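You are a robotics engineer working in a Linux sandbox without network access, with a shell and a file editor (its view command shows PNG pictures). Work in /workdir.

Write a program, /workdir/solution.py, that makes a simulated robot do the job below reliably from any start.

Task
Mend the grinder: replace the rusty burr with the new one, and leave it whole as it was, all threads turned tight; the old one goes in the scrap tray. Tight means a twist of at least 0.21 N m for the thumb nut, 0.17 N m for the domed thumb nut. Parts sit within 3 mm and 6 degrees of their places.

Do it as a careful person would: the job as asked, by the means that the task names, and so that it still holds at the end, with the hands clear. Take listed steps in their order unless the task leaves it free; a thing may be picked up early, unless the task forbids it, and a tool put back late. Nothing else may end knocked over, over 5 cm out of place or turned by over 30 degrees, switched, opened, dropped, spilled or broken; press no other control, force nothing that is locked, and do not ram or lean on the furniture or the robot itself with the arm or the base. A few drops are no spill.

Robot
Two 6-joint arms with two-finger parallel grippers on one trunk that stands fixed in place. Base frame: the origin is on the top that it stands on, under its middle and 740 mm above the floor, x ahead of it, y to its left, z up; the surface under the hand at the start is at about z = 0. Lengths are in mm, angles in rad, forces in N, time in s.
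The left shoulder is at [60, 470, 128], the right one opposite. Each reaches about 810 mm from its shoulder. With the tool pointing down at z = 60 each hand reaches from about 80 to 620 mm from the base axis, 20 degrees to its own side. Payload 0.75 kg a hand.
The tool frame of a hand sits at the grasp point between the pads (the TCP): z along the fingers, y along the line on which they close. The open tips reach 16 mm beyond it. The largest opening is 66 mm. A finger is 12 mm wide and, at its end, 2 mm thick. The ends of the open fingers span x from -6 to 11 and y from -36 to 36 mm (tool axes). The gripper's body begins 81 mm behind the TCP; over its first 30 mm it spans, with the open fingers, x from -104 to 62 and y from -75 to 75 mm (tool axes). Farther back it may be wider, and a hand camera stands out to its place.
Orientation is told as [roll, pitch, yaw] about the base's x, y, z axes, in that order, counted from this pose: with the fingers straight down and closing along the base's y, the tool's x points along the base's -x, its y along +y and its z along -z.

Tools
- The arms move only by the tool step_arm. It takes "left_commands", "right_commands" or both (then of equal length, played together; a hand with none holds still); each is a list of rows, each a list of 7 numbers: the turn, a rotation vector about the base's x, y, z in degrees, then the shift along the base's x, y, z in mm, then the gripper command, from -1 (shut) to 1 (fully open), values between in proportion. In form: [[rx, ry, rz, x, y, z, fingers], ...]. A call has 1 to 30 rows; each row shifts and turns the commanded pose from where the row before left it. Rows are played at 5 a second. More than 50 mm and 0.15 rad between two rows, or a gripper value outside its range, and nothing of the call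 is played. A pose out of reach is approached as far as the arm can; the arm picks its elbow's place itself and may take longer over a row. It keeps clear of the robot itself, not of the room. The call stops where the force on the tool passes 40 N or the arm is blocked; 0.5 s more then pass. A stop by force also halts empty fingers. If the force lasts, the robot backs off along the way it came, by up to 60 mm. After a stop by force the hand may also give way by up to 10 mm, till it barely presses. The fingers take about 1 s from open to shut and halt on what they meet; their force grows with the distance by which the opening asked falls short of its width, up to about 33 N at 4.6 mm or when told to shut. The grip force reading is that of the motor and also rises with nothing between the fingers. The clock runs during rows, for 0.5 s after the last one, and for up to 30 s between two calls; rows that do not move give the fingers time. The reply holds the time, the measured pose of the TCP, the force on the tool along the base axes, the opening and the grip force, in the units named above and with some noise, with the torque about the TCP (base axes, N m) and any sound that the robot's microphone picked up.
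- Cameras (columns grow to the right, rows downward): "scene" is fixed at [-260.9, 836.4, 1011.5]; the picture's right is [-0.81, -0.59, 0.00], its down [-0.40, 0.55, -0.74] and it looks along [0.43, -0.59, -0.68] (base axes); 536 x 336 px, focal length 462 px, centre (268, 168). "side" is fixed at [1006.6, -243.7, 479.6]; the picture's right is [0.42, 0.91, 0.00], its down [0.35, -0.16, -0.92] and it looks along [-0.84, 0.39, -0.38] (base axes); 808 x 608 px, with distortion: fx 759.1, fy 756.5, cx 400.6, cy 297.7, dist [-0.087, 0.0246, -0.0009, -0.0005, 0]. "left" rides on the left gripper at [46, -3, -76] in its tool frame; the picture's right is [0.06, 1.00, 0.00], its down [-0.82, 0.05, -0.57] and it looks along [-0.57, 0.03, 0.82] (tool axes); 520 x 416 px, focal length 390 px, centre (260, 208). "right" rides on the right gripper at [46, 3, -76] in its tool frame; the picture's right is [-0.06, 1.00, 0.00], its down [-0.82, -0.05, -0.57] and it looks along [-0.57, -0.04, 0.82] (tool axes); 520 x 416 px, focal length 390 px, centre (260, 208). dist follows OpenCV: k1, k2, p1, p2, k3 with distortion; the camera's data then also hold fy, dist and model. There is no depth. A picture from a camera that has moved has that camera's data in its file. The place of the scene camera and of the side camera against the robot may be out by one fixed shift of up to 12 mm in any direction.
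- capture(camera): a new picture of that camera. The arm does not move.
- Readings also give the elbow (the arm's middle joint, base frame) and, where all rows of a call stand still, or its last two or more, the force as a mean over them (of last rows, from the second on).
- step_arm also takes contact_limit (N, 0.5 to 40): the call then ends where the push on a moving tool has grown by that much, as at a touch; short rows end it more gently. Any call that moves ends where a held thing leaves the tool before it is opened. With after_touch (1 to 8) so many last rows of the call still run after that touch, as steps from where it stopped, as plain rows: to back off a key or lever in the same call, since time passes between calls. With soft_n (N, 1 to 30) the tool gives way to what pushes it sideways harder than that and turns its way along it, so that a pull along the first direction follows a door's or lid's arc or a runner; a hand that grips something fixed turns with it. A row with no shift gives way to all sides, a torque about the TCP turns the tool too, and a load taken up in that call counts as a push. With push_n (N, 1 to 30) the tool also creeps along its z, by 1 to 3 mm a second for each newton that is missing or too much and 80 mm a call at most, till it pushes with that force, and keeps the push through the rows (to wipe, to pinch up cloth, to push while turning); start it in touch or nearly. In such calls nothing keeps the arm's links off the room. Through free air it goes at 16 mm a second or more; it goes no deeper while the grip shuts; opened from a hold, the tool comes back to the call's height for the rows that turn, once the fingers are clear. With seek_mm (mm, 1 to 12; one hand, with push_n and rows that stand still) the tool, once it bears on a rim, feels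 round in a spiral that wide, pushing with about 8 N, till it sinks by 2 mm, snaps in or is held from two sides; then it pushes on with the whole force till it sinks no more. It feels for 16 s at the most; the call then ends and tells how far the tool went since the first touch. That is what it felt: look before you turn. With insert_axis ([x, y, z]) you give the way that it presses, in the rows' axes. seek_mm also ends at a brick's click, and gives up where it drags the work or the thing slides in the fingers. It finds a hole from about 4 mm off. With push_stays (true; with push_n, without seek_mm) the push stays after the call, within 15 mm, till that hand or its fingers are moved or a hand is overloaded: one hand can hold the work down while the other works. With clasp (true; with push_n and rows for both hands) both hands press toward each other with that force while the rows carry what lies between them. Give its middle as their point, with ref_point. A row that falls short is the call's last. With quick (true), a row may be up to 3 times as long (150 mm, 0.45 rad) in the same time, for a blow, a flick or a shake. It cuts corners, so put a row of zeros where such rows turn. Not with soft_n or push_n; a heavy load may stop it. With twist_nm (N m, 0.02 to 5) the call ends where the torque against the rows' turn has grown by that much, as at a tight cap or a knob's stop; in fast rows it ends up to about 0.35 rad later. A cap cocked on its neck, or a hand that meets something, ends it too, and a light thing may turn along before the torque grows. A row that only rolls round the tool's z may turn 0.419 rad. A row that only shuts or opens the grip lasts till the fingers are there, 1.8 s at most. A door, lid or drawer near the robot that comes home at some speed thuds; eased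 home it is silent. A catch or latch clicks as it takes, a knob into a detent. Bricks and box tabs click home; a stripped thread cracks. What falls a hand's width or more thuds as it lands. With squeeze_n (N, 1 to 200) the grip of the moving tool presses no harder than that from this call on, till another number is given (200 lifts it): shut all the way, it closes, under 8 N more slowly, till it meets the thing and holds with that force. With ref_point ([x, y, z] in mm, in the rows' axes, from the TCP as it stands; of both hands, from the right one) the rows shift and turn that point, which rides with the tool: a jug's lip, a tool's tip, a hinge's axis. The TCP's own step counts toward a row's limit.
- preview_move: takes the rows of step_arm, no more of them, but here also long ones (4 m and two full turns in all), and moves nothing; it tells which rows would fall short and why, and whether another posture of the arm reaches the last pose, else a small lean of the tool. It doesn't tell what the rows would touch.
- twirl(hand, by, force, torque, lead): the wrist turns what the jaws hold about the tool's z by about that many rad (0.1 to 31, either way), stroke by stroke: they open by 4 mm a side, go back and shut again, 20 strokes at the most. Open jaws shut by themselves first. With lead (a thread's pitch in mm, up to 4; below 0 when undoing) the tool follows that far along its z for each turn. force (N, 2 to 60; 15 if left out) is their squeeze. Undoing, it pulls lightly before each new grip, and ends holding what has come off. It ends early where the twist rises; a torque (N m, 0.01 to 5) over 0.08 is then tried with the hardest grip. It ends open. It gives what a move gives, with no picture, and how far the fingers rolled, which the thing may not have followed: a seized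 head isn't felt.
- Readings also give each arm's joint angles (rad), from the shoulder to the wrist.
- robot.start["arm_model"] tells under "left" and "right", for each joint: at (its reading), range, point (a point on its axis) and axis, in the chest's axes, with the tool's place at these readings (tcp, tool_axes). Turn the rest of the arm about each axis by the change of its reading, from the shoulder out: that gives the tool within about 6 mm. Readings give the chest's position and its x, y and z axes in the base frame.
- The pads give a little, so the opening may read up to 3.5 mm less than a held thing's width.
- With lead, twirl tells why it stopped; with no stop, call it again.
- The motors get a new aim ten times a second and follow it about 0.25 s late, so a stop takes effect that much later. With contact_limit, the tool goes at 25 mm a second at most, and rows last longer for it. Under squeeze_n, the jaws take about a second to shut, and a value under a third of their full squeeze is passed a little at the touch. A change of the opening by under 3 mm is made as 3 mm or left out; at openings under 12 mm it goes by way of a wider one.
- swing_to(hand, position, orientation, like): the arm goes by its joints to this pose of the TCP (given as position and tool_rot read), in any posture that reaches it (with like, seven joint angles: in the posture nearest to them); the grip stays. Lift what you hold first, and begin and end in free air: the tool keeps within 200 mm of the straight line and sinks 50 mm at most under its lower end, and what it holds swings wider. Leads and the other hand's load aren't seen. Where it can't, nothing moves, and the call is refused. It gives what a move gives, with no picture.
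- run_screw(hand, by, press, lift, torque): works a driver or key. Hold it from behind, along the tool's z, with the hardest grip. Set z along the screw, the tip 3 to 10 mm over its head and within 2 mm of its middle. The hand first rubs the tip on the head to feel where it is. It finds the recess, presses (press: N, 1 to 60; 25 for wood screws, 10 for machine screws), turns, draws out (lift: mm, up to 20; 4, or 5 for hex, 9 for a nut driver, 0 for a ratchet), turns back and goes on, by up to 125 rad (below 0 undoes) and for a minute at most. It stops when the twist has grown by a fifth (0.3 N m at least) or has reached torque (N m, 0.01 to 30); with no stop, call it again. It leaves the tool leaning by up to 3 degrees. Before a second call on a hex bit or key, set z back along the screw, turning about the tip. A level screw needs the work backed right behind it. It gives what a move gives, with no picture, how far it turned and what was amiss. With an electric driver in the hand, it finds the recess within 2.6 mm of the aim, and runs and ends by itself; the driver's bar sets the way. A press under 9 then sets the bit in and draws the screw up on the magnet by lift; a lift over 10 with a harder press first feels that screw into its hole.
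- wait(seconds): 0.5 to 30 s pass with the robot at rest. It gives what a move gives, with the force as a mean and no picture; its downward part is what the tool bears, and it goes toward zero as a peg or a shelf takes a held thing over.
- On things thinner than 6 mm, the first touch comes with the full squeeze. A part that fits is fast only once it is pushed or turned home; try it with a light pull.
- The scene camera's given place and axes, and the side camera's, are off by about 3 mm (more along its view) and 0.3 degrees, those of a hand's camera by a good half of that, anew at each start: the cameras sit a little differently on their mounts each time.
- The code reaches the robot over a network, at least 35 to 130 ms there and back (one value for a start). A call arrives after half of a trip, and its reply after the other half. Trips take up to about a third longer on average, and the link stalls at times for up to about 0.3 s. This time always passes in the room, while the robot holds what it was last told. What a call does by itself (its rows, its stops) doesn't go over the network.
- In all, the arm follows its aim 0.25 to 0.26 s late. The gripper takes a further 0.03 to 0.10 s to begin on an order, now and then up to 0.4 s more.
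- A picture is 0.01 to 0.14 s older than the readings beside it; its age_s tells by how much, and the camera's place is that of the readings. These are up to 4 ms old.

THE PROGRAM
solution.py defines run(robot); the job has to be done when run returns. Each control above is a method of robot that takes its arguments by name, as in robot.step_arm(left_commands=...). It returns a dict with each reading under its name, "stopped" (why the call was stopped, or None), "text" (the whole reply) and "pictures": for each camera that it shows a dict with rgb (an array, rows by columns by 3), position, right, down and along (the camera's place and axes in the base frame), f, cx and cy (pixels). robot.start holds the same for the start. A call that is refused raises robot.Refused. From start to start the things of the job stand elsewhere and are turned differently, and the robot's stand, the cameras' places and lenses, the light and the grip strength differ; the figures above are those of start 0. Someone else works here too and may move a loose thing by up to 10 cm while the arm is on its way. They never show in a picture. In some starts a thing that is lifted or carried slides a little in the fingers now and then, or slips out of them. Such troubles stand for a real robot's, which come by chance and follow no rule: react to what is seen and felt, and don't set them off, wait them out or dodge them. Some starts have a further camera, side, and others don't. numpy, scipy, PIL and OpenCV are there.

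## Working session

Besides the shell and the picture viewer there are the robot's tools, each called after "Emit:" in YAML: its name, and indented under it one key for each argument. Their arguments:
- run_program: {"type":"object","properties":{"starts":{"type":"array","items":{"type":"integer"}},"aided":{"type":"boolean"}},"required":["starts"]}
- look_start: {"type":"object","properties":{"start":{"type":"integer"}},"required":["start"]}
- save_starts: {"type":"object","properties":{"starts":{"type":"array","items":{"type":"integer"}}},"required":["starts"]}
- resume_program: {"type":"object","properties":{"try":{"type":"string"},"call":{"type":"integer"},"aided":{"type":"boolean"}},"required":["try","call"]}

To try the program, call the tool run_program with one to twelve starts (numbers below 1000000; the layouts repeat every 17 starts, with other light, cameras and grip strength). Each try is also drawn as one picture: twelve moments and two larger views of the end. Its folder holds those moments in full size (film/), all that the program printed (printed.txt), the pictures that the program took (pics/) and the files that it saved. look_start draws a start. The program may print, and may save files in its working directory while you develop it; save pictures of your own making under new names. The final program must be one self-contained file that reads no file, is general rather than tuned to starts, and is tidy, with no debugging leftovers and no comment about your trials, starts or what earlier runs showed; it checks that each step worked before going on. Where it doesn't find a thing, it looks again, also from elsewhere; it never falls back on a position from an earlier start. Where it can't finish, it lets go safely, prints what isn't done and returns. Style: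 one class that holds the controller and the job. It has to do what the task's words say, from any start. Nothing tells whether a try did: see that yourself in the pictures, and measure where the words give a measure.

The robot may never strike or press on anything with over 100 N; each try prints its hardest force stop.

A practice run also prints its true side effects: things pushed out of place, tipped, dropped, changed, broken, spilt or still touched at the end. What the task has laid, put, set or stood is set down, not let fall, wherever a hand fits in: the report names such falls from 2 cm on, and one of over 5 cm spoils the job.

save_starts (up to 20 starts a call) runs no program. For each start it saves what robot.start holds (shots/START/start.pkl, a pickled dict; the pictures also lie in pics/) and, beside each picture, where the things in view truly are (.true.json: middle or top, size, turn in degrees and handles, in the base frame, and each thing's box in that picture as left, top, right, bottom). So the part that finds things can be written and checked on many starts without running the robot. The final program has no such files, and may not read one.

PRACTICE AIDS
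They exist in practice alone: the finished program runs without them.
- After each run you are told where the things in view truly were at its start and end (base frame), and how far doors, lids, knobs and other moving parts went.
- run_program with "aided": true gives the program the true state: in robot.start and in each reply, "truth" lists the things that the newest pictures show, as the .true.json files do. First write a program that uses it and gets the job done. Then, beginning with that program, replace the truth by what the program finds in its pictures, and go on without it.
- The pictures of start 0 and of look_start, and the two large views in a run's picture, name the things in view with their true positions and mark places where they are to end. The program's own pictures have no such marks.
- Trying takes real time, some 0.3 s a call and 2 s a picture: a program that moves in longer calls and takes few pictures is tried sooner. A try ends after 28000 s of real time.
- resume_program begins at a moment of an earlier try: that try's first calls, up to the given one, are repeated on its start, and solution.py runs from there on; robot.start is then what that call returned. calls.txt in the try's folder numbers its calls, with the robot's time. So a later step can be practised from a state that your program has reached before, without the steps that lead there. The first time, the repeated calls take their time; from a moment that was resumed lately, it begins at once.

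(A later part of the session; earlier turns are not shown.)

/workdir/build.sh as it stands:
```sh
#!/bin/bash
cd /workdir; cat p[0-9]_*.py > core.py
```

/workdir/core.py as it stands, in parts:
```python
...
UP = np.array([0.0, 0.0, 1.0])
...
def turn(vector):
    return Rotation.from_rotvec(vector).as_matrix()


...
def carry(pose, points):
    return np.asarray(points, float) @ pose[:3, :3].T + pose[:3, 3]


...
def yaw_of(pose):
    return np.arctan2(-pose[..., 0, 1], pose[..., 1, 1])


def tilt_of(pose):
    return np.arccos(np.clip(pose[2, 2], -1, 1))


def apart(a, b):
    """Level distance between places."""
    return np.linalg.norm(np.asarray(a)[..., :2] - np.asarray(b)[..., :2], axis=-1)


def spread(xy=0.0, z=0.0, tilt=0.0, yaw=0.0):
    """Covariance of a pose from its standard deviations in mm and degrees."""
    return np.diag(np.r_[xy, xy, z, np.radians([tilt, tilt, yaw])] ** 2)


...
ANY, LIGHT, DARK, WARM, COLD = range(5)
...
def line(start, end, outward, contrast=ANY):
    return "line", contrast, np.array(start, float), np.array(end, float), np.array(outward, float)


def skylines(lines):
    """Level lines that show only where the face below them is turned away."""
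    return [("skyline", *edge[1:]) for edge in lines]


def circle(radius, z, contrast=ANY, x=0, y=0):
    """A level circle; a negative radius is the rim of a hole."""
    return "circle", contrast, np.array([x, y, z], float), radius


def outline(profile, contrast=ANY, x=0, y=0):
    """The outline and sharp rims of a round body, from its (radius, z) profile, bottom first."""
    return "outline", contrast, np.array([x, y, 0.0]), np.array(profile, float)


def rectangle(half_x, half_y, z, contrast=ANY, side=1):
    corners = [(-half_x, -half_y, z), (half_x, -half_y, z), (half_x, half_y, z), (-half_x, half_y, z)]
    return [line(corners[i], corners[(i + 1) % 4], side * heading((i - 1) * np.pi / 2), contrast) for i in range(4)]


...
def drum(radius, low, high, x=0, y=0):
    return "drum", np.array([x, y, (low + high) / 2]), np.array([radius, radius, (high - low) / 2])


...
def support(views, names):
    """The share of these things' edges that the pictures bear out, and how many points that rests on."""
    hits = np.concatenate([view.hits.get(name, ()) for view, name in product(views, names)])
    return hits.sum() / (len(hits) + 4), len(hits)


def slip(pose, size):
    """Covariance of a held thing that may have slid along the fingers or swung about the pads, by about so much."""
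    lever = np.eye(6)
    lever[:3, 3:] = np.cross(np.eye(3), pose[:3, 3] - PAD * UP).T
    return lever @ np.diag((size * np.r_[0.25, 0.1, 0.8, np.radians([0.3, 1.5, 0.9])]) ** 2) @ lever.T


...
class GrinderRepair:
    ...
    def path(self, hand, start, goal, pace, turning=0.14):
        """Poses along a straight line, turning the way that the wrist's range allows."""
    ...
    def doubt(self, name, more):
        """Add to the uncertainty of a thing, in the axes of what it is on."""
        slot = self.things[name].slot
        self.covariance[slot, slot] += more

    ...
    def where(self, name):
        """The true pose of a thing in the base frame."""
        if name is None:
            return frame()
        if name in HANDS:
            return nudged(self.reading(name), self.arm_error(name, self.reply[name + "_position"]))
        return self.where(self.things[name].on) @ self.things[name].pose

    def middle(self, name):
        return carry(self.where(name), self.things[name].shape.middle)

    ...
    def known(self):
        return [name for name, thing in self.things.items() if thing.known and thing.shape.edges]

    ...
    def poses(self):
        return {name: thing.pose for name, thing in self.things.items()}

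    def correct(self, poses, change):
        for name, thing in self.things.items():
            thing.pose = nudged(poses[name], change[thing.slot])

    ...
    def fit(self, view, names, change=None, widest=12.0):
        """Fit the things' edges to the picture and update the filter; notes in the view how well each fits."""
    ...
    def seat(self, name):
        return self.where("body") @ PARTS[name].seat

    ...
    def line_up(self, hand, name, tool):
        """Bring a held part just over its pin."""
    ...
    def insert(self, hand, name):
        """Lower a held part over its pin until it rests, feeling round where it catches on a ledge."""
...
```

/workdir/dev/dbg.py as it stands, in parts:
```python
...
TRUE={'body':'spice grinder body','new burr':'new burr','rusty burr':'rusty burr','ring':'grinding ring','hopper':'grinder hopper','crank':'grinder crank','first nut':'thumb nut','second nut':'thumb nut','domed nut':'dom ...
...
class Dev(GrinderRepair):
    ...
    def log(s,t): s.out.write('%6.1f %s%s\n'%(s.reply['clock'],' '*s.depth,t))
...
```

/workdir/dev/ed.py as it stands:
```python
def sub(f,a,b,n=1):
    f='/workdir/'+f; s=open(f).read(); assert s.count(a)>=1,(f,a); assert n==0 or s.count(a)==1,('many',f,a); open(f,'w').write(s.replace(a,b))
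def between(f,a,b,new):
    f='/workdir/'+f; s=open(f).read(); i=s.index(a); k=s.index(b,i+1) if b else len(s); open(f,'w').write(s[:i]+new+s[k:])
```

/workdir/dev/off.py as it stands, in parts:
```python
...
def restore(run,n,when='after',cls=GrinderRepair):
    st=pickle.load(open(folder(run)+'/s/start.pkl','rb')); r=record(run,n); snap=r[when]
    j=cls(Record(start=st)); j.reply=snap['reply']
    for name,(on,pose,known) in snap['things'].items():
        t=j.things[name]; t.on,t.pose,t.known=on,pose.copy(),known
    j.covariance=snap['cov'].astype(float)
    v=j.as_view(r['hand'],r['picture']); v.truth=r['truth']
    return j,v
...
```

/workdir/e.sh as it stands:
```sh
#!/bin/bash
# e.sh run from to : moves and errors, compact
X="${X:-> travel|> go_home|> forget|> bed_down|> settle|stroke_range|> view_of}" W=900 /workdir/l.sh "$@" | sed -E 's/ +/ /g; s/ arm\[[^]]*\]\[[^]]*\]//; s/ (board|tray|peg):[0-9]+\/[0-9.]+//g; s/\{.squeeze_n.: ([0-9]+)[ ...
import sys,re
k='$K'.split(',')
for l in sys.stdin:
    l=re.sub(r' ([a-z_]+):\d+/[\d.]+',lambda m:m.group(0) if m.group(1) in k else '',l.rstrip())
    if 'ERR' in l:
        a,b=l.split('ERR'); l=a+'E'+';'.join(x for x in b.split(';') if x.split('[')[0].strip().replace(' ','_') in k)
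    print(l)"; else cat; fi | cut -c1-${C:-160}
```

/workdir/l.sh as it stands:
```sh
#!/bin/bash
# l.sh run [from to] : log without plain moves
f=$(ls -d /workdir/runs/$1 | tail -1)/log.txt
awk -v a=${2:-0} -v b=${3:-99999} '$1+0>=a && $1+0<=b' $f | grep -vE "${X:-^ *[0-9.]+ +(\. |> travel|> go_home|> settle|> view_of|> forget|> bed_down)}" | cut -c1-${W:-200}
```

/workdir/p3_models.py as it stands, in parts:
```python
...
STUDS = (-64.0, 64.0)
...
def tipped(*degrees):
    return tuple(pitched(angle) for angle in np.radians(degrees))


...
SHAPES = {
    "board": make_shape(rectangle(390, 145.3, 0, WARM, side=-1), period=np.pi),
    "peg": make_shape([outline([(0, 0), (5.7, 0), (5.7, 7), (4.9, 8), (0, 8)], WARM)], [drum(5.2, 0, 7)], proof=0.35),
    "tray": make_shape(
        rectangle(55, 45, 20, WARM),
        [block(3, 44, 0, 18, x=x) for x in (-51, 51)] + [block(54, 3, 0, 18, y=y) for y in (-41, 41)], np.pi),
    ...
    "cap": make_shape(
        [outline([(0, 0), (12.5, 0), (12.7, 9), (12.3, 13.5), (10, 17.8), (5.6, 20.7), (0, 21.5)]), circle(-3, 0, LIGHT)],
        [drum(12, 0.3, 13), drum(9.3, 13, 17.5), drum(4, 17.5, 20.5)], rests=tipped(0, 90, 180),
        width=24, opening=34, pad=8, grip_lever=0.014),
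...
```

View /workdir/v/a.png

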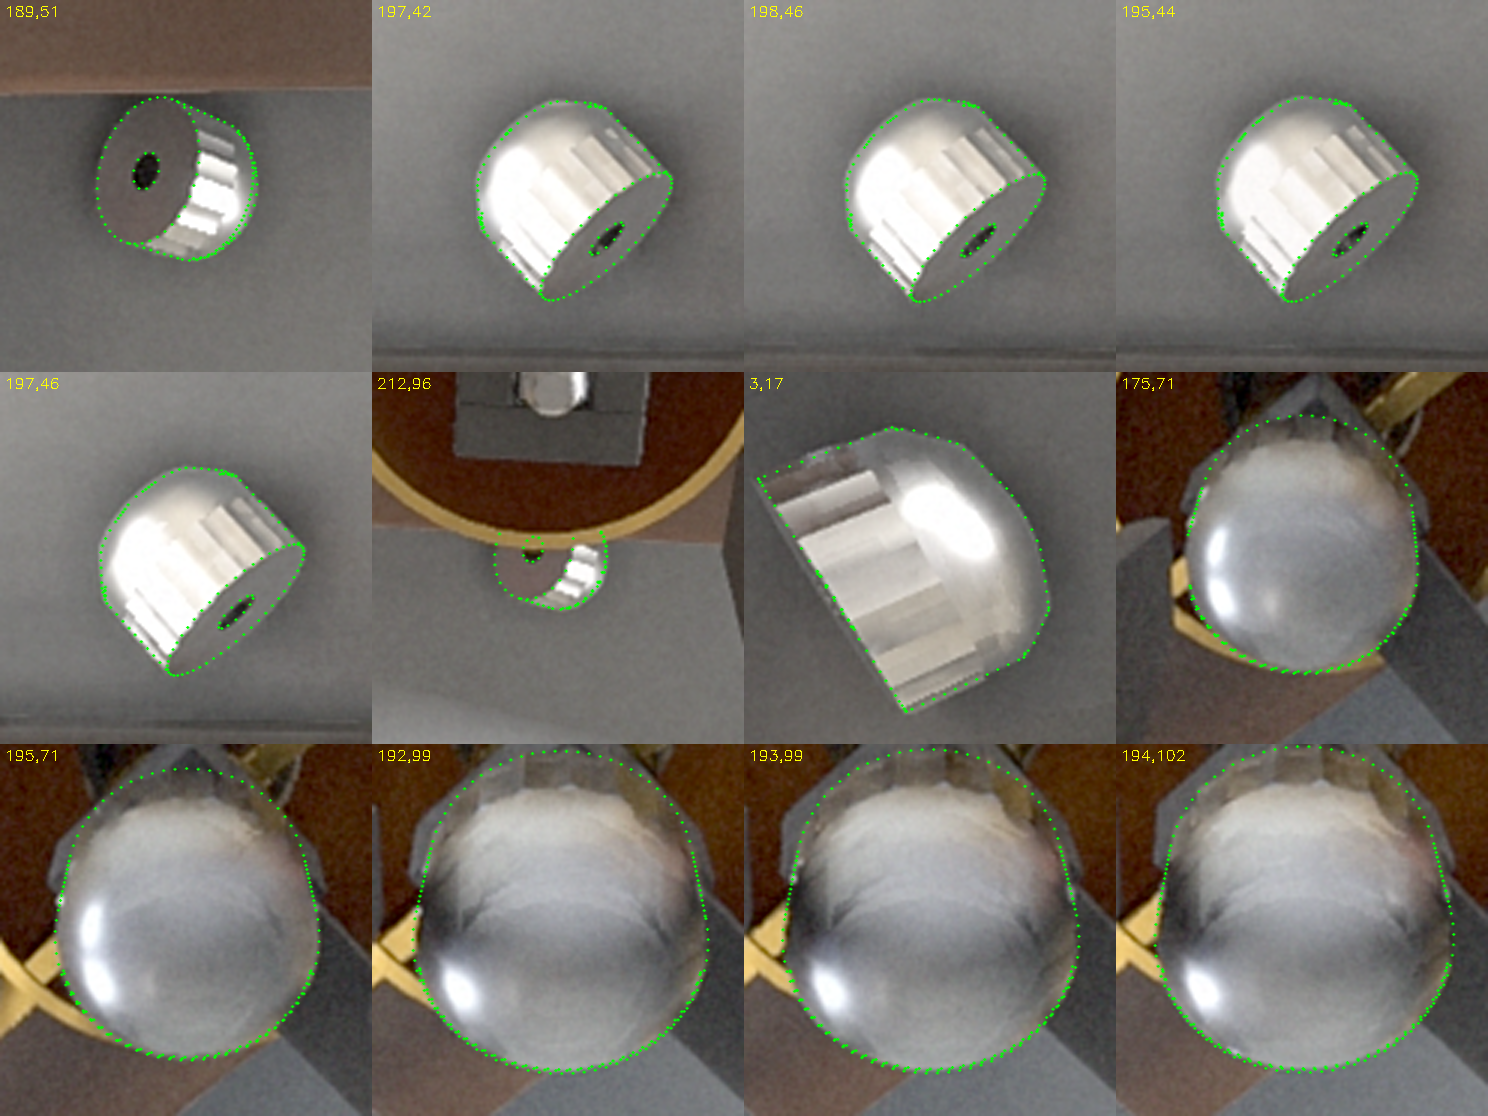

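```bash
cd /workdir && python3 - <<'P'
import sys; sys.path.insert(0,'dev')
from ed import *
sub('p3_models.py','''[outline([(0, 0), (12.5, 0), (12.7, 9), (12.3, 13.5), (10, 17.8), (5.6, 20.7), (0, 21.5)]), circle(-3, 0, LIGHT)],
        [drum(12, 0.3, 13), drum(9.3, 13, 17.5), drum(4, 17.5, 20.5)], rests=tipped(0, 90, 180),''','''[outline([(0, 0), (12.5, 0), (12.5, 13.8), (9.3, 18.3), (4, 20.6), (0, 21.1)]), circle(-3.2, 0, LIGHT)],
        [drum(12.1, 0.3, 13.5), drum(8.7, 13.5, 18), drum(3.4, 18, 20.4)], rests=tipped(0, 90, 125, 180),''')
P
./build.sh; free -g | head -2; cat > dev/calib.py <<'P'
import sys,re; sys.path.insert(0,'/workdir/dev')
from off import *
from multiprocessing import Pool
P0=dict(lx=83.6,ly=55.6,lz=-1,bx=78,by=50,bz=-75,sq=3.9,sr=32,sh=3,si=28,shaft=6,pr=7.8,ph=20,
        b1=16.9,b2=10.45,b3=6.6,r1=26.8,r2=13.5,rh=19.4,h1=29.05,h2=26.7,h3=10.6,h4=6.6,hx=76.7,hy=13.2,n1=13.8,c1=1.0)
def model(p):
    p=Record(**p)
    SHAPES['body'].edges=(skylines(rectangle(p.lx,p.ly,p.lz)) + rectangle(p.bx,p.by,p.bz, WARM) + rectangle(p.sq,p.sq, 75)
        + [outline([(0, 0), (p.sr, 0), (p.sr, p.sh), (p.si, p.sh)], COLD), outline([(p.shaft, 0), (p.shaft, 62)]),
           outline([(3, 76), (3, 82), (1.9, 83.2), (0, 83.2)])]
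        + [outline([(0, 0), (p.pr, 0), (p.pr, p.ph), (3, p.ph)], DARK, x) for x in STUDS]
        + [outline([(3, 20), (3, 30), (2, 31), (0, 31)], LIGHT, x) for x in STUDS])
    SHAPES['burr'].edges=[outline([(0, 0), (p.b1, 0), (p.b1, 8), (p.b2, 26), (0, 26)]), circle(-p.b3, 26, LIGHT), circle(-p.b3, 0, LIGHT)]
    SHAPES['ring'].edges=[outline([(0, 0), (p.r1, 0), (p.r1, p.rh), (0, p.rh)]), circle(-p.r2, 20), circle(-20, 0)]
    SHAPES['hopper'].edges=([circle(p.h1, 40), circle(-p.h2, 40, LIGHT), circle(p.h3, 40, LIGHT), circle(-p.h4, 40, LIGHT), circle(-18, 0)]
        + [line((11.5 * end, y, 38.8), (25.5 * end, y, 38.8), (0, y / 2, 0), LIGHT) for end, y in product((-1, 1), (-2, 2))]
        + rectangle(p.hx,p.hy, 4, WARM) + rectangle(p.hx,p.hy, 0, WARM)[::2] + [circle(-3.6, 4, ANY, x) for x in STUDS])
    SHAPES['nut'].edges=[outline([(0, 0), (7.9, 0), (7.9, 4.8), (p.n1, 4.8), (p.n1, 17), (0, 17)]), circle(-3.2, 17, LIGHT), circle(-3.2, 0, LIGHT)]
    SHAPES['cap'].edges=[outline(np.array([(0, 0), (12.5, 0), (12.5, 13.8), (9.3, 18.3), (4, 20.6), (0, 21.1)])+np.outer([0,1,1,.75,.3,0],[p.c1-1,0])), circle(-3.2, 0, LIGHT)]
HALF={'new burr':13,'ring':10,'hopper':20,'first nut':8.5,'second nut':8.5,'domed nut':10.55}
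def dataset(runs):
    out=[]
    for d in runs:
        L=open(d+'/log.txt').read(); seen={}
        for seg in L.split('> line_up(')[1:]:
            name=seg.split(',')[1].strip()
            if name in HALF and seen.setdefault(name,0)<1:
                seen[name]+=1; ns=[int(a) for a in re.findall(r'#(\d+) ',seg.split('====')[0].split('> let_go')[0])[1:4]]; out+=[(d.split('/')[-1],n,name) for n in ns]
    return out
def work(item,Ps):
    run,n,name=item
    try: j,v=restore(run,n,'before')
    except Exception as e: return None
    if j.things[name].on!=v.hand or not v.truth: return None
    T=[t for t in v.truth if t['name']==TRUE[name]]; B=[t for t in v.truth if 'body' in t['name']]
    if not T or not B: return None
    t=min(T,key=lambda t:np.linalg.norm(t['centre']-j.middle(name)))
    if t.get('tilt',0)>10 or apart(j.middle(name),j.seat(name)[:3,3])>20: return None
    j.doubt(v.hand,spread(2,2,.7,.7)); j.doubt(name,slip(j.things[name].pose,1.5)+spread(.7,.7)); cov,before=j.covariance,j.poses(); out=[]
    for p in Ps:
        model(p); j.correct(before,np.zeros(len(cov))); j.covariance=cov
        j.fit(v,j.known()); e=carry(j.where(name),(0,0,HALF[name]))-t['centre']-(j.where('body')[:3,3]-np.r_[B[0]['centre'][:2],90])
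        out.append(np.r_[turn(-yaw_of(j.where(v.hand))*UP)@e,support([v],['body',name])[0]])
    return item,180-np.degrees(tilt_of(j.where(v.hand))),np.array(out)
def run_all(Ps,runs):
    with Pool(2) as pool: return [r for r in pool.map(partial(work,Ps=Ps),dataset(runs),4) if r]
RUNS=sorted(glob.glob('/workdir/runs/01[678]_start*'))
if __name__=='__main__':
    print(len(dataset(RUNS)))
    Ps=[P0]+[{**P0,k:P0[k]+d} for k in P0 for d in (.2,-.2)]
    R=run_all(Ps,RUNS); pickle.dump(R,open('/tmp/calib.pkl','wb')); print(len(R))
P
timeout 570 python3 dev/calib.py
```

```text
               total        used        free      shared  buff/cache   available
Mem:               3           0           3           0           0           3Traceback (most recent call last):
  File "/workdir/dev/calib.py", line 49, in <module>
    print(len(dataset(RUNS)))
              ~~~~~~~^^^^^^
  File "/workdir/dev/calib.py", line 24, in dataset
    L=open(d+'/log.txt').read(); seen={}
      ~~~~^^^^^^^^^^^^^^
FileNotFoundError: [Errno 2] No such file or directory: '/workdir/runs/016_start0/log.txt'
```

```bash
cd /workdir && df -h . | tail -1; du -sh runs; for d in runs/01[4-8]_start*; do [ -f $d/log.txt ] && echo -n "$(basename $d):$(grep -c '> line_up' $d/log.txt):$(ls $d/s | wc -l) "; done; echo; sed -i "s#^RUNS=.*#RUNS=[d[:-8] for d in sorted(glob.glob('/workdir/runs/01[5-9]_start*/log.txt'))]#" dev/calib.py; timeout 570 python3 dev/calib.py
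```

```text
/dev/vda        252G   14G   68G  18% /
11G	runs
014_start0:0:20 014_start1:0:92 014_start10:1:51 014_start11:1:50 014_start13:0:39 014_start15:1:48 014_start2:0:27 014_start3:0:34 014_start5:3:77 014_start6:1:46 014_start7:1:45 014_start9:3:83 017_start0:9:296 017_start1:6:242 017_start11:9:233 017_start13:7:230 017_start14:8:271 017_start15:0:371 017_start2:0:72 017_start3:3:199 017_start4:0:219 017_start5:0:75 017_start6:7:222 017_start9:7:236 018_start0:21:300 018_start1:4:241 018_start10:7:290 018_start11:0:78 018_start13:0:122 018_start15:6:269 018_start2:8:300 018_start3:0:94 018_start4:10:292 018_start5:7:275 018_start6:10:477 018_start9:1:150 
243
```

```bash
cd /workdir && pkill -f dev/calib.py; (nohup python3 dev/calib.py > /tmp/calib.out 2>&1 &); sleep 2; cat dev/fake.py
```

```text
# kinematic stand-in, to shake down planning and the flow of the job
import sys,json; sys.path.insert(0,'/workdir/dev')
from dbg import *
class Rf(Exception): pass
class Robot:
    Refused=Rf
    def __init__(s,n): s.start=pickle.load(open('/workdir/shots/%d/start.pkl'%n,'rb'))
    def swing_to(s,**k): return dict(s.j.reply)
    def step_arm(s,**k):
        j=s.j; h=[h for h in HANDS if h+'_commands' in k][0]; rows=np.array(k[h+'_commands']); r=dict(j.reply); r.pop('pictures',0)
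        assert len(rows)<=30 and np.linalg.norm(rows[:,3:6],axis=1).max()<=50, ('row',np.linalg.norm(rows[:,3:6],axis=1).max())
        aim=j.arms[h].aim; r['stopped']=None; name=j.focus; z0=j.reading(h)[2,3]; y0=yaw_of(j.reading(h))
        q=np.array(r[h+'_joint angles'])[JOINTS]; W=np.repeat([1,200.],3)
        for i,row in enumerate(rows):
            t=np.radians(row[:3]); roll=np.linalg.norm(np.cross(t,aim[:3,2]))<1e-3
            assert np.linalg.norm(t)<=(0.419 if roll else 0.15),('turn',t)
            aim=nudged(aim,np.r_[row[3:6],t]); p=nudged(aim,(SAG@j.arm_axes(h,aim[:3,3]).T).ravel())
            if i>=len(rows)-7 and i<len(rows)-1 and len(rows)>7: continue
            for _ in range(3):
                now,J=j.forward(h,q); J=J*W[:,None]; q=q+np.linalg.solve(J.T@J+25*np.eye(6),J.T@(gap(now,p)*W))
            if np.linalg.norm(gap(j.forward(h,q)[0],p)[:3])>8: j.log('IK MISS %s'%f1(gap(j.forward(h,q)[0],p)))
            cloud=j.obstacles(name); d=distance_to_hand(carry(inverse(p),cloud),r[h+'_grip_width'],r[h+'_grip_width']).min()
            if d<0: j.log('HIT %.1f %s'%(d,f1(p[:3,3])))
            if j.held(h) and not j.on_pin(name):
                pp=p@j.things[name].pose; d=distance_to(j.things[name].shape.solids,carry(inverse(pp),cloud)).min()
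                if d<0 and apart(pp[:3,3],j.seat(name)[:3,3])>2: j.log('HIT load %.1f %s'%(d,f1(p[:3,3])))
        a=np.zeros(7); a[JOINTS]=q; r[h+'_joint angles']=a; j.reply=r
        r[h+'_position']=p[:3,3].copy(); r[h+'_tool_rot']=Rotation.from_matrix(p[:3,:3]@TOOL_DOWN.T).as_euler('xyz')
        r[h+'_grip_width']=(rows[-1,6]+1)*33 or PARTS[name].shape.width; r['clock']+=len(rows)*.2+.7; r[h+'_force']=[0,0,4]; r[h+'_wrist_torque']=[0,0,0]; r['text']=''
        nut=name in PARTS and PARTS[name].tight and rows[-1,6]==-1
        if j.held(h):
            pts=carry(j.where(name),j.things[name].shape.cloud); z=pts[:,2].min()
            if nut and j.done>7 and apart(j.where(name)[:3,3],j.seat(name)[:3,3])<3 and z0+j.above_seat(name)-p[2,3]<6.5: pen=6-j.above_seat(name)
            elif j.on_pin(name): pen=max((6 if nut else 0)-j.above_seat(name),0)
            else: pen=max(12+4*j.in_tray(name)-z,0)
            r[h+'_position']=p[:3,3]+pen*UP
        elif nut and j.done<7 and j.above_seat(name)<5.9: r[h+'_position'][2]=z0
        elif nut and j.done>7 and j.above_seat(name)<.2:
            r[h+'_wrist_torque']=[0,0,.4]
            if 'twist_nm' in k: r['stopped']='torque'
        return r
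class Fake(Dev):
    def look(s,hand,*w): s.looks+=1; return Record(hits={})
    def find_fingers(s,h): pass
    def survey(s):
        tr={t['name']:t for t in s.truth}
        g=tr['spice grinder body']; b=tr['grey work board']; t=tr['scrap tray']; n=tr['new burr']
        s.enter('body',None,upright(*g['centre'][:2],LID_TOP,np.radians(g['yaw'])),spread())
        s.enter('board',None,upright(*b['centre'][:2],BOARD_TOP,np.radians(b['yaw'])),spread())
        s.enter('tray',None,upright(*t['centre'][:2],BOARD_TOP,np.radians(t['yaw'])),spread())
        R=frame(turn((0,-np.radians(n['tilt']),0)))
        s.enter('new burr',None,frame(place=n['centre'])@R@frame(place=(0,0,-13)),spread())
        for n in ('rusty burr',*ABOVE_THE_BURR): s.enter(n,'body',PARTS[n].seat,spread())
        s.keep_off=[carry(s.where('new burr'),SHAPES['peg'].cloud)]
        for spot,d,side in ((s.middle('hopper'),260,0),(s.middle('new burr'),200,.9),(s.middle('tray'),250,-.9)): assert s.view_of(spot,d,side)
    def search(s,name,around,*a,**k):
        s.things[name].known=True; p=s.where(name)
        s.things[name].pose=upright(*p[:2,3],12,yaw_of(p)); return True
for n in map(int,sys.argv[1:]):
    d='/tmp/fake/%d'%n; os.makedirs(d,exist_ok=True); os.chdir(d)
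    r=Robot(n); j=Fake(r); r.j=j; j.looks=0; j.most_setbacks=3; j.truth={t['name']:t for f in glob.glob('/workdir/shots/%d/pics/*.true.json'%n) for t in (lambda a:a if isinstance(a,list) else a['things'])(json.load(open(f)))}.values()
    print('---',n); j.go(); print('looks',j.looks,'hits',open('log.txt').read().count('HIT'),'ik',open('log.txt').read().count('IK MISS'))
```

```bash
cd /workdir && X="match|> travel|> go_home|> forget|> bed_down|> settle|stroke_range|> view_of" K=body,second_nut C=150 ./e.sh 018_start3 321 350; grep -n "SETBACK" runs/018_start6/log.txt | cut -c1-170 | tail -12
```

```text
 321.2 . l1 [229.9 36.6 70.1] y-60 l1 F[1.1 -3.4 0.2] T0.00 w36.5
 321.2 ==== step 3 call 129 wall 439 cpu 34: take off the second nut
 321.2 > unscrew(second nut)
 321.2 > approach(left, second nut, _, 25)
 328.7 . l31 [387.8 11.0 184.1] y-127 l6 F[-7.1 13.1 -4.8] T-0.04 w36.5 miss[3.4 -2.3 0.2][-0.0 0.1 0.0]
 328.7 #44 l body:47/0.89 second_nut:98/0.84 E body[2.6 -0.4 0.0] y-0.5; second nut[1.6 -1.1 0.5] t0/0
 332.1 . l13 [384.4 13.4 157.8] y-127 l3 F[11.2 -17.3 5.6] T-0.01 w36.5 miss[0.3 0.9 -11.1][0.7 0.7 0.0]
 332.1 #45 l body:55/0.87 second_nut:118/0.74 E body[2.7 -0.5 0.0] y-0.6; second nut[1.6 -1.2 0.5] t0/0
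 335.5 . l13 [384.3 13.3 149.3] y-127 l2 F[11.5 -15.9 5.6] T0.02 w36.5 miss[-0.0 1.3 -3.7][0.2 0.2 -0.0]
 335.5 #46 l body:54/0.89 second_nut:127/0.76 E body[2.7 -0.5 0.0] y-0.6; second nut[1.6 -1.2 0.5] t0/0
 338.9 . l13 [384.7 11.0 142.4] y-127 l2 F[-0.7 2.1 -1.4] T-0.04 w36.5 miss[0.2 -0.9 3.4][-0.1 -0.3 0.1]
 338.9 #47 l body:54/0.89 second_nut:131/0.75 E body[2.8 -0.5 0.0] y-0.5; second nut[1.7 -1.1 0.5] t0/0
 342.2 . l12 [382.7 12.0 136.7] y-127 l1 F[5.0 -7.9 0.6] T0.04 w36.5 miss[-1.8 0.2 -2.3][0.1 0.1 -0.1]
 345.3 . l12 [385.4 11.9 134.3] y-127 l1 F[7.4 -9.5 2.8] T-0.02 w36.5 miss[0.9 0.1 -4.7][0.3 0.1 0.0]
 348.3 . l12 [384.0 11.6 141.5] y-127 l2 F[-2.8 3.6 -2.3] T0.02 w36.5 miss[-0.5 -0.2 2.5][-0.2 0.1 0.1]
 349.5 . l1 [382.2 10.2 147.4] y-127 l2 F[-0.3 -0.3 2.3] T0.03 w0.0 sq200
 349.5 !! SETBACK the fingers have missed the second nut
 349.5 > recover()
 349.5 > put_away(left)
 349.5 > lower_away(left)
 349.5 > back_off(left)
234: 271.1   !! SETBACK dropped
1202: 709.8   !! SETBACK dropped
1722: 980.9   !! SETBACK dropped
2038:1275.5   !! SETBACK dropped
2193:1401.8   !! SETBACK the rusty burr isn't where it was
2330:1480.3    !! SETBACK dropped
2581:1661.3    !! SETBACK dropped
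2693:1705.9    !! SETBACK the hopper isn't where it was
3298:2373.3    !! SETBACK stopped in row 5 (left hand): the force on the tool passed its limit at 49 N (the readings are from after the stop); the commanded pose is now t
3317:2388.4     !! SETBACK stopped in row 4 (left hand): the force on the tool passed its limit at 59 N (the readings are from after the stop); the commanded pose is now 
3839:2675.8  !! SETBACK no grip brings the crank to its place
```

```bash
cd /workdir && X="match|> go_home|> forget|> bed_down|> settle|stroke_range|> view_of" K=body,crank C=170 ./e.sh 018_start6 2335 2400 | head -70; grep -n "ERR.*rusty" runs/018_start6/log.txt | tail -3 | cut -c1-300
```

```text
2335.7 . l10 [259.7 7.5 30.3] y-90 l4 F[-2.5 6.1 2.1] T-0.01 w20.5 miss[0.5 0.4 8.2][-0.5 -0.2 0.0]
2335.7 < sink = False
2335.7 > let_go(left, crank, None)
2336.5 . l1 [259.4 7.4 30.3] y-90 l4 F[3.9 -7.2 -0.4] T0.00 w20.5
2337.4 . l1 [259.2 7.3 30.4] y-90 l4 F[0.6 -0.6 -1.1] T0.00 w35.5
2339.9 . l10 [258.5 6.5 48.7] y-90 l4 F[2.9 -3.9 0.7] T0.05 w35.5 miss[-0.7 -0.8 2.3][-0.1 0.1 0.1]
2339.9 #398 l crank:258/0.76 E crank[11.3 5.8 0.3] y0.7 t1/0
2342.7 . l10 [258.8 6.8 77.5] y-90 l4 F[-0.1 -0.4 -0.2] T0.02 w35.5 miss[-0.3 -0.4 2.1][-0.0 0.2 -0.0]
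2342.7 plan crank 0.2s: none
2342.7 plan crank 0.1s: left yaw -90 lean 1
2342.7 > take(left, crank, [-0.0 -3.0 19.0])
2342.7 > approach(left, crank, _, 20)
2342.7 > travel(left, [259.0 7.2 76.1], 36)
2342.7 #399 l crank:211/0.79 E crank[10.8 5.6 0.3] y0.7 t1/0
2346.5 . l14 [258.4 6.1 75.9] y-90 l1 F[-0.5 0.5 -1.3] T0.00 w35.5 miss[-0.6 -1.2 -0.2][0.1 -0.1 -0.1]
2346.5 #400 l crank:221/0.84 E crank[10.6 5.4 0.4] y0.7 t1/0
2349.0 . l9 [259.2 7.1 61.5] y-90 l1 F[-1.0 4.0 -2.1] T0.02 w35.5 miss[0.5 0.1 0.4][0.0 0.1 -0.1]
2349.0 #401 l crank:238/0.79 E crank[10.7 5.5 0.4] y0.7 t1/0
2351.7 . l10 [258.5 7.8 45.5] y-90 l1 F[-0.8 -0.5 0.0] T-0.01 w35.5 miss[-0.4 0.7 0.4][-0.0 0.0 -0.0]
2351.7 #402 l crank:263/0.81 E crank[10.8 5.5 0.4] y0.8 t1/0
2354.2 . l9 [258.6 7.4 31.0] y-90 l1 F[-0.9 -0.6 -1.3] T0.04 w35.5 miss[-0.3 0.3 -0.2][-0.1 -0.0 0.2]
2354.2 #403 l crank:295/0.83 E crank[10.8 5.4 0.4] y0.9 t1/0
2355.3 . l1 [258.9 7.9 31.2] y-90 l1 F[-1.8 3.9 0.6] T0.02 w20.5 sq200
2355.3 > lift(left, crank)
2358.2 . l12 [258.9 8.4 54.0] y-90 l1 F[-0.2 0.4 -1.0] T-0.02 w20.5 miss[0.0 0.5 0.8][-0.0 0.0 0.1]
2358.2 > set_down(left, crank, _)
2358.2 > travel(left, [224.3 250.7 60.6])
2358.2 #404 l crank:290/0.84 E crank[10.6 4.8 0.2] y0.1 t0/0
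2365.2 . l30 [224.9 250.1 70.3] y-31 l2 F[1.0 -1.0 -2.6] T0.01 w20.5 miss[0.6 -0.6 9.6][-0.7 -0.2 -0.2]
2365.2 > follow(_, crank)
2365.2 #405 l body:22/0.83 crank:279/0.66 E body[6.7 -0.2 0.0] y0.2; crank[7.5 1.9 -3.6] y0.7 t1/1
2368.6 . l11 [223.5 251.5 36.0] y-30 l2 F[-0.9 -0.5 0.5] T-0.05 w20.5 miss[-0.6 0.5 -0.1][0.1 -0.1 0.0]
2368.6 > sink(left, _, -16)
2371.1 . l10 [224.1 251.1 28.0] y-30 l2 F[1.5 -0.8 10.6] T0.04 w20.5 miss[-0.0 0.1 2.5][-0.1 -0.2 0.3]
2373.3 fix_aim [0.0 0.0 0.1] T0.04 ["left joints allow a turn about the tool's z of: [3.316, -2.618]", 'stopped in row 5 (left hand): the force on the tool passed its lim
2373.3 . l10 [224.4 251.0 27.4] y-30 l3 F[-0.9 0.8 2.2] T0.04 w20.5
2373.3 !! SETBACK stopped in row 5 (left hand): the force on the tool passed its limit at 49 N (the readings are from after the stop); the commanded pose is now the measu
2373.3 > recover()
2373.3 > put_away(left)
2373.3 > lift(left, crank)
2376.2 . l12 [224.4 251.0 47.3] y-30 l3 F[-0.3 0.7 -2.5] T0.02 w20.5 miss[0.0 0.0 -2.1][0.1 -0.1 0.1]
2376.2 > set_down(left, crank, _)
2376.2 > travel(left, [223.3 250.2 60.9])
2376.2 #406 l body:18/0.73 crank:277/0.73 E body[6.7 -0.2 0.0] y-0.0; crank[7.3 2.9 -3.5] y1.1 t1/0
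2380.3 . l16 [224.2 249.9 58.0] y-60 l2 F[0.1 0.8 -3.5] T0.05 w20.5 miss[0.8 -0.3 -2.9][0.3 -0.0 0.1]
2380.3 > follow(_, crank)
2380.3 #407 l body:19/0.75 crank:277/0.66 E body[7.2 -0.2 0.0] y-0.1; crank[6.4 0.0 -4.0] y0.8 t1/0
2383.7 . l11 [223.8 249.7 35.1] y-60 l3 F[2.9 -1.5 1.0] T-0.02 w20.5 miss[0.5 -0.6 -0.7][0.1 -0.2 0.1]
2383.7 > sink(left, _, -16)
2386.3 . l10 [223.7 250.2 27.8] y-60 l3 F[-0.1 2.6 12.4] T0.07 w20.5 miss[0.4 -0.1 2.8][-0.2 -0.1 0.2]
2388.4 fix_aim [1.0 -0.5 0.4] T-0.04 ["left joints allow a turn about the tool's z of: [2.793, -3.142]", 'stopped in row 4 (left hand): the force on the tool passed its l
2388.4 . l10 [224.6 249.2 27.8] y-61 l4 F[1.0 -0.1 1.5] T0.00 w20.5
2388.4 !! SETBACK stopped in row 4 (left hand): the force on the tool passed its limit at 59 N (the readings are from after the stop); the commanded pose is now the measu
2388.4 > lower_away(left)
2388.4 > sink(left, _, 0)
2390.8 . l9 [225.7 248.1 27.4] y-61 l5 F[-9.9 11.2 29.0] T0.17 w20.5 miss[1.1 -1.1 8.9][-1.0 -0.7 0.0]
2390.8 < sink = False
2390.8 > back_off(left)
2391.5 . l1 [225.6 248.0 27.4] y-61 l5 F[-2.1 1.6 5.5] T0.08 w20.5
2392.5 . l1 [221.3 244.9 27.8] y-61 l6 F[-7.5 -2.8 7.9] T0.17 w35.4
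2395.0 . l10 [225.7 248.6 41.0] y-61 l6 F[0.9 -0.7 -0.6] T0.00 w36.5 miss[0.0 0.5 -1.4][-0.0 -0.0 -0.1]
2398.8 . l16 [227.2 246.2 203.2] y-61 l5 F[1.5 -0.7 -1.3] T0.01 w36.5 miss[1.5 -1.9 -1.8][0.1 -0.1 -0.1]
2398.8 > search(crank, [240.4 220.2 27.6])
2398.8 > travel(left, [214.6 292.2 233.6], 66.00)
3421:2436.0     #413 l arm[9.7 2.1 2.1][3.0 -2.3 -3.1] board:63/0.87 tray:25/0.61 body:216/0.71 rusty_burr:32/0.74 ring:63/0.44 hopper:239/0.86 second_nut:88/0.79 domed_nut:19/0.60  ERR body[9.2 0.5 0.0] y0.8; rusty burr[12.5 1.9 1.0] t0/0; domed nut[6.7 3.0 -1.0] t4/0; tray[9.2 2.7 -0.7] y0.7 t0/0
3501:2446.9     #415 l arm[9.4 2.4 2.2][2.9 -2.5 -3.1] board:72/0.87 tray:44/0.72 body:188/0.77 rusty_burr:42/0.82 ring:33/0.35 hopper:168/0.85 second_nut:88/0.84 crank:57/0.58  ERR body[9.1 0.8 0.0] y0.7; rusty burr[12.3 2.3 1.0] t0/0; crank[41.9 -62.0 0.5] y-178.9 t1/0; tray[9.2 2.8 -0.7] y0.6 t0/
3506:2450.2     #416 l arm[9.5 2.5 1.9][3.1 -2.5 -3.1] board:73/0.94 tray:44/0.68 body:183/0.75 rusty_burr:42/0.82 ring:30/0.29 hopper:166/0.87 second_nut:88/0.84 crank:53/0.51  ERR body[9.0 0.7 0.0] y0.7; rusty burr[12.2 2.5 0.9] t0/0; crank[41.8 -62.0 1.2] y-178.6 t1/0; tray[9.3 2.8 -0.7] y0.6 t0/
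```

```bash
cd /workdir && for r in 4 6; do t=$(grep "rusty burr isn't" runs/018_start$r/log.txt | head -1 | awk '{print int($1)}'); X="> go_home|> forget|> bed_down|> settle|stroke_range|> view_of" K=body,rusty_burr,tray C=170 ./e.sh 018_start$r $((t-12)) $((t+1)); echo; done; cat /tmp/calib.out
```

```text
 881.4 . r28 [311.0 -185.9 104.6] y42 l26 F[0.0 0.5 -3.9] T0.07 w32.2 miss[-0.4 -2.1 8.6][0.4 -0.2 0.1]
 881.4 #128 r body:6/0.60 rusty_burr:155/0.87 E rusty burr[-3.8 -1.5 0.1] t1/1; tray[-5.2 -3.7 -0.7] y0.3 t0/0
 881.4 #129 r body:6/0.60 rusty_burr:155/0.87 E rusty burr[-3.8 -1.4 -0.1] t1/1; tray[-5.2 -3.7 -0.7] y0.1 t0/0
 885.3 . r15 [310.4 -184.2 43.5] y42 l25 F[-2.0 -1.1 -4.5] T0.03 w32.2 miss[-1.0 -0.3 2.5][0.3 0.1 -0.2]
 885.3 > sink(right, _, -16)
 887.9 . r10 [312.5 -183.0 35.4] y43 l26 F[-1.6 -2.0 0.5] T0.08 w32.2 miss[1.1 0.9 3.7][0.5 -0.4 0.3]
 887.9 < sink = False
 887.9 > let_go(right, rusty burr, tray)
 888.6 . r1 [312.5 -183.1 35.5] y43 l26 F[2.0 0.7 -2.7] T-0.03 w32.2
 889.6 . r1 [312.6 -183.2 35.5] y43 l26 F[1.6 0.5 -2.6] T0.03 w42.2
 892.1 . r10 [311.5 -184.6 50.2] y43 l26 F[-1.6 -2.9 -3.7] T0.12 w42.2 miss[-1.1 -1.4 -1.3][-0.5 -0.1 0.2]
 892.1 > follow(_, rusty burr)
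 892.1 match rusty burr n=1 reach 4 0.3s: 0.28[317.6 -179.7 25.0]
 892.1 match rusty burr n=1 reach 64 0.0s: 0.65[319.7 -177.2 25.0]
 892.1 #130 r body:31/0.37 rusty_burr:155/0.30 E body[-4.5 -2.9 0.0] y-0.2; tray[-5.0 -3.5 -0.7] y0.2 t0/0
 892.1 !! SETBACK the rusty burr isn't where it was
 892.1 > recover()
 892.1 > put_away(right)
 892.1 > lower_away(right)
 892.1 > back_off(right)

1389.1 . l34 [320.5 -147.8 79.8] y-74 l29 F[5.7 -13.9 1.4] T-0.02 w33.1 miss[-1.3 1.6 -16.5][1.0 0.5 0.1]
1389.1 #231 l rusty_burr:156/0.83 E rusty burr[8.2 4.3 0.8] t1/1; tray[7.9 0.2 -0.7] y0.8 t0/0
1389.1 #232 l rusty_burr:156/0.83 E rusty burr[8.1 4.2 0.9] t1/1; tray[7.9 0.1 -0.7] y0.7 t0/0
1393.4 . l17 [320.9 -148.1 41.5] y-74 l30 F[6.7 -13.7 0.1] T0.00 w33.1 miss[-0.9 1.4 0.2][0.2 0.1 -0.2]
1393.4 > sink(left, _, -16)
1396.7 . l14 [321.8 -149.5 36.6] y-74 l31 F[5.9 -12.5 1.4] T-0.04 w33.1 miss[-0.0 0.0 5.7][-0.7 -0.3 -0.1]
1396.7 < sink = False
1396.7 > let_go(left, rusty burr, tray)
1397.5 . l1 [321.9 -149.5 36.6] y-74 l31 F[3.9 -9.4 -1.6] T0.03 w33.1
1398.4 . l1 [323.1 -148.6 35.6] y-73 l31 F[8.5 -18.1 1.8] T-0.02 w42.1
1401.8 . l14 [324.8 -148.1 56.2] y-73 l32 F[5.4 -10.3 0.9] T-0.07 w42.1 miss[1.7 0.5 4.6][-0.4 -0.3 0.0]
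1401.8 > follow(_, rusty burr)
1401.8 match rusty burr n=1 reach 4 0.4s: 0.16[323.1 -155.8 25.0]
1401.8 match rusty burr n=1 reach 64 0.0s: 0.50[324.8 -160.9 25.0]
1401.8 #233 l rusty_burr:147/0.28 E tray[8.3 0.8 -0.7] y0.6 t0/0
1401.8 !! SETBACK the rusty burr isn't where it was
1401.8 > recover()
1401.8 > put_away(left)
1401.8 > lower_away(left)
1401.8 > back_off(left)

243
```

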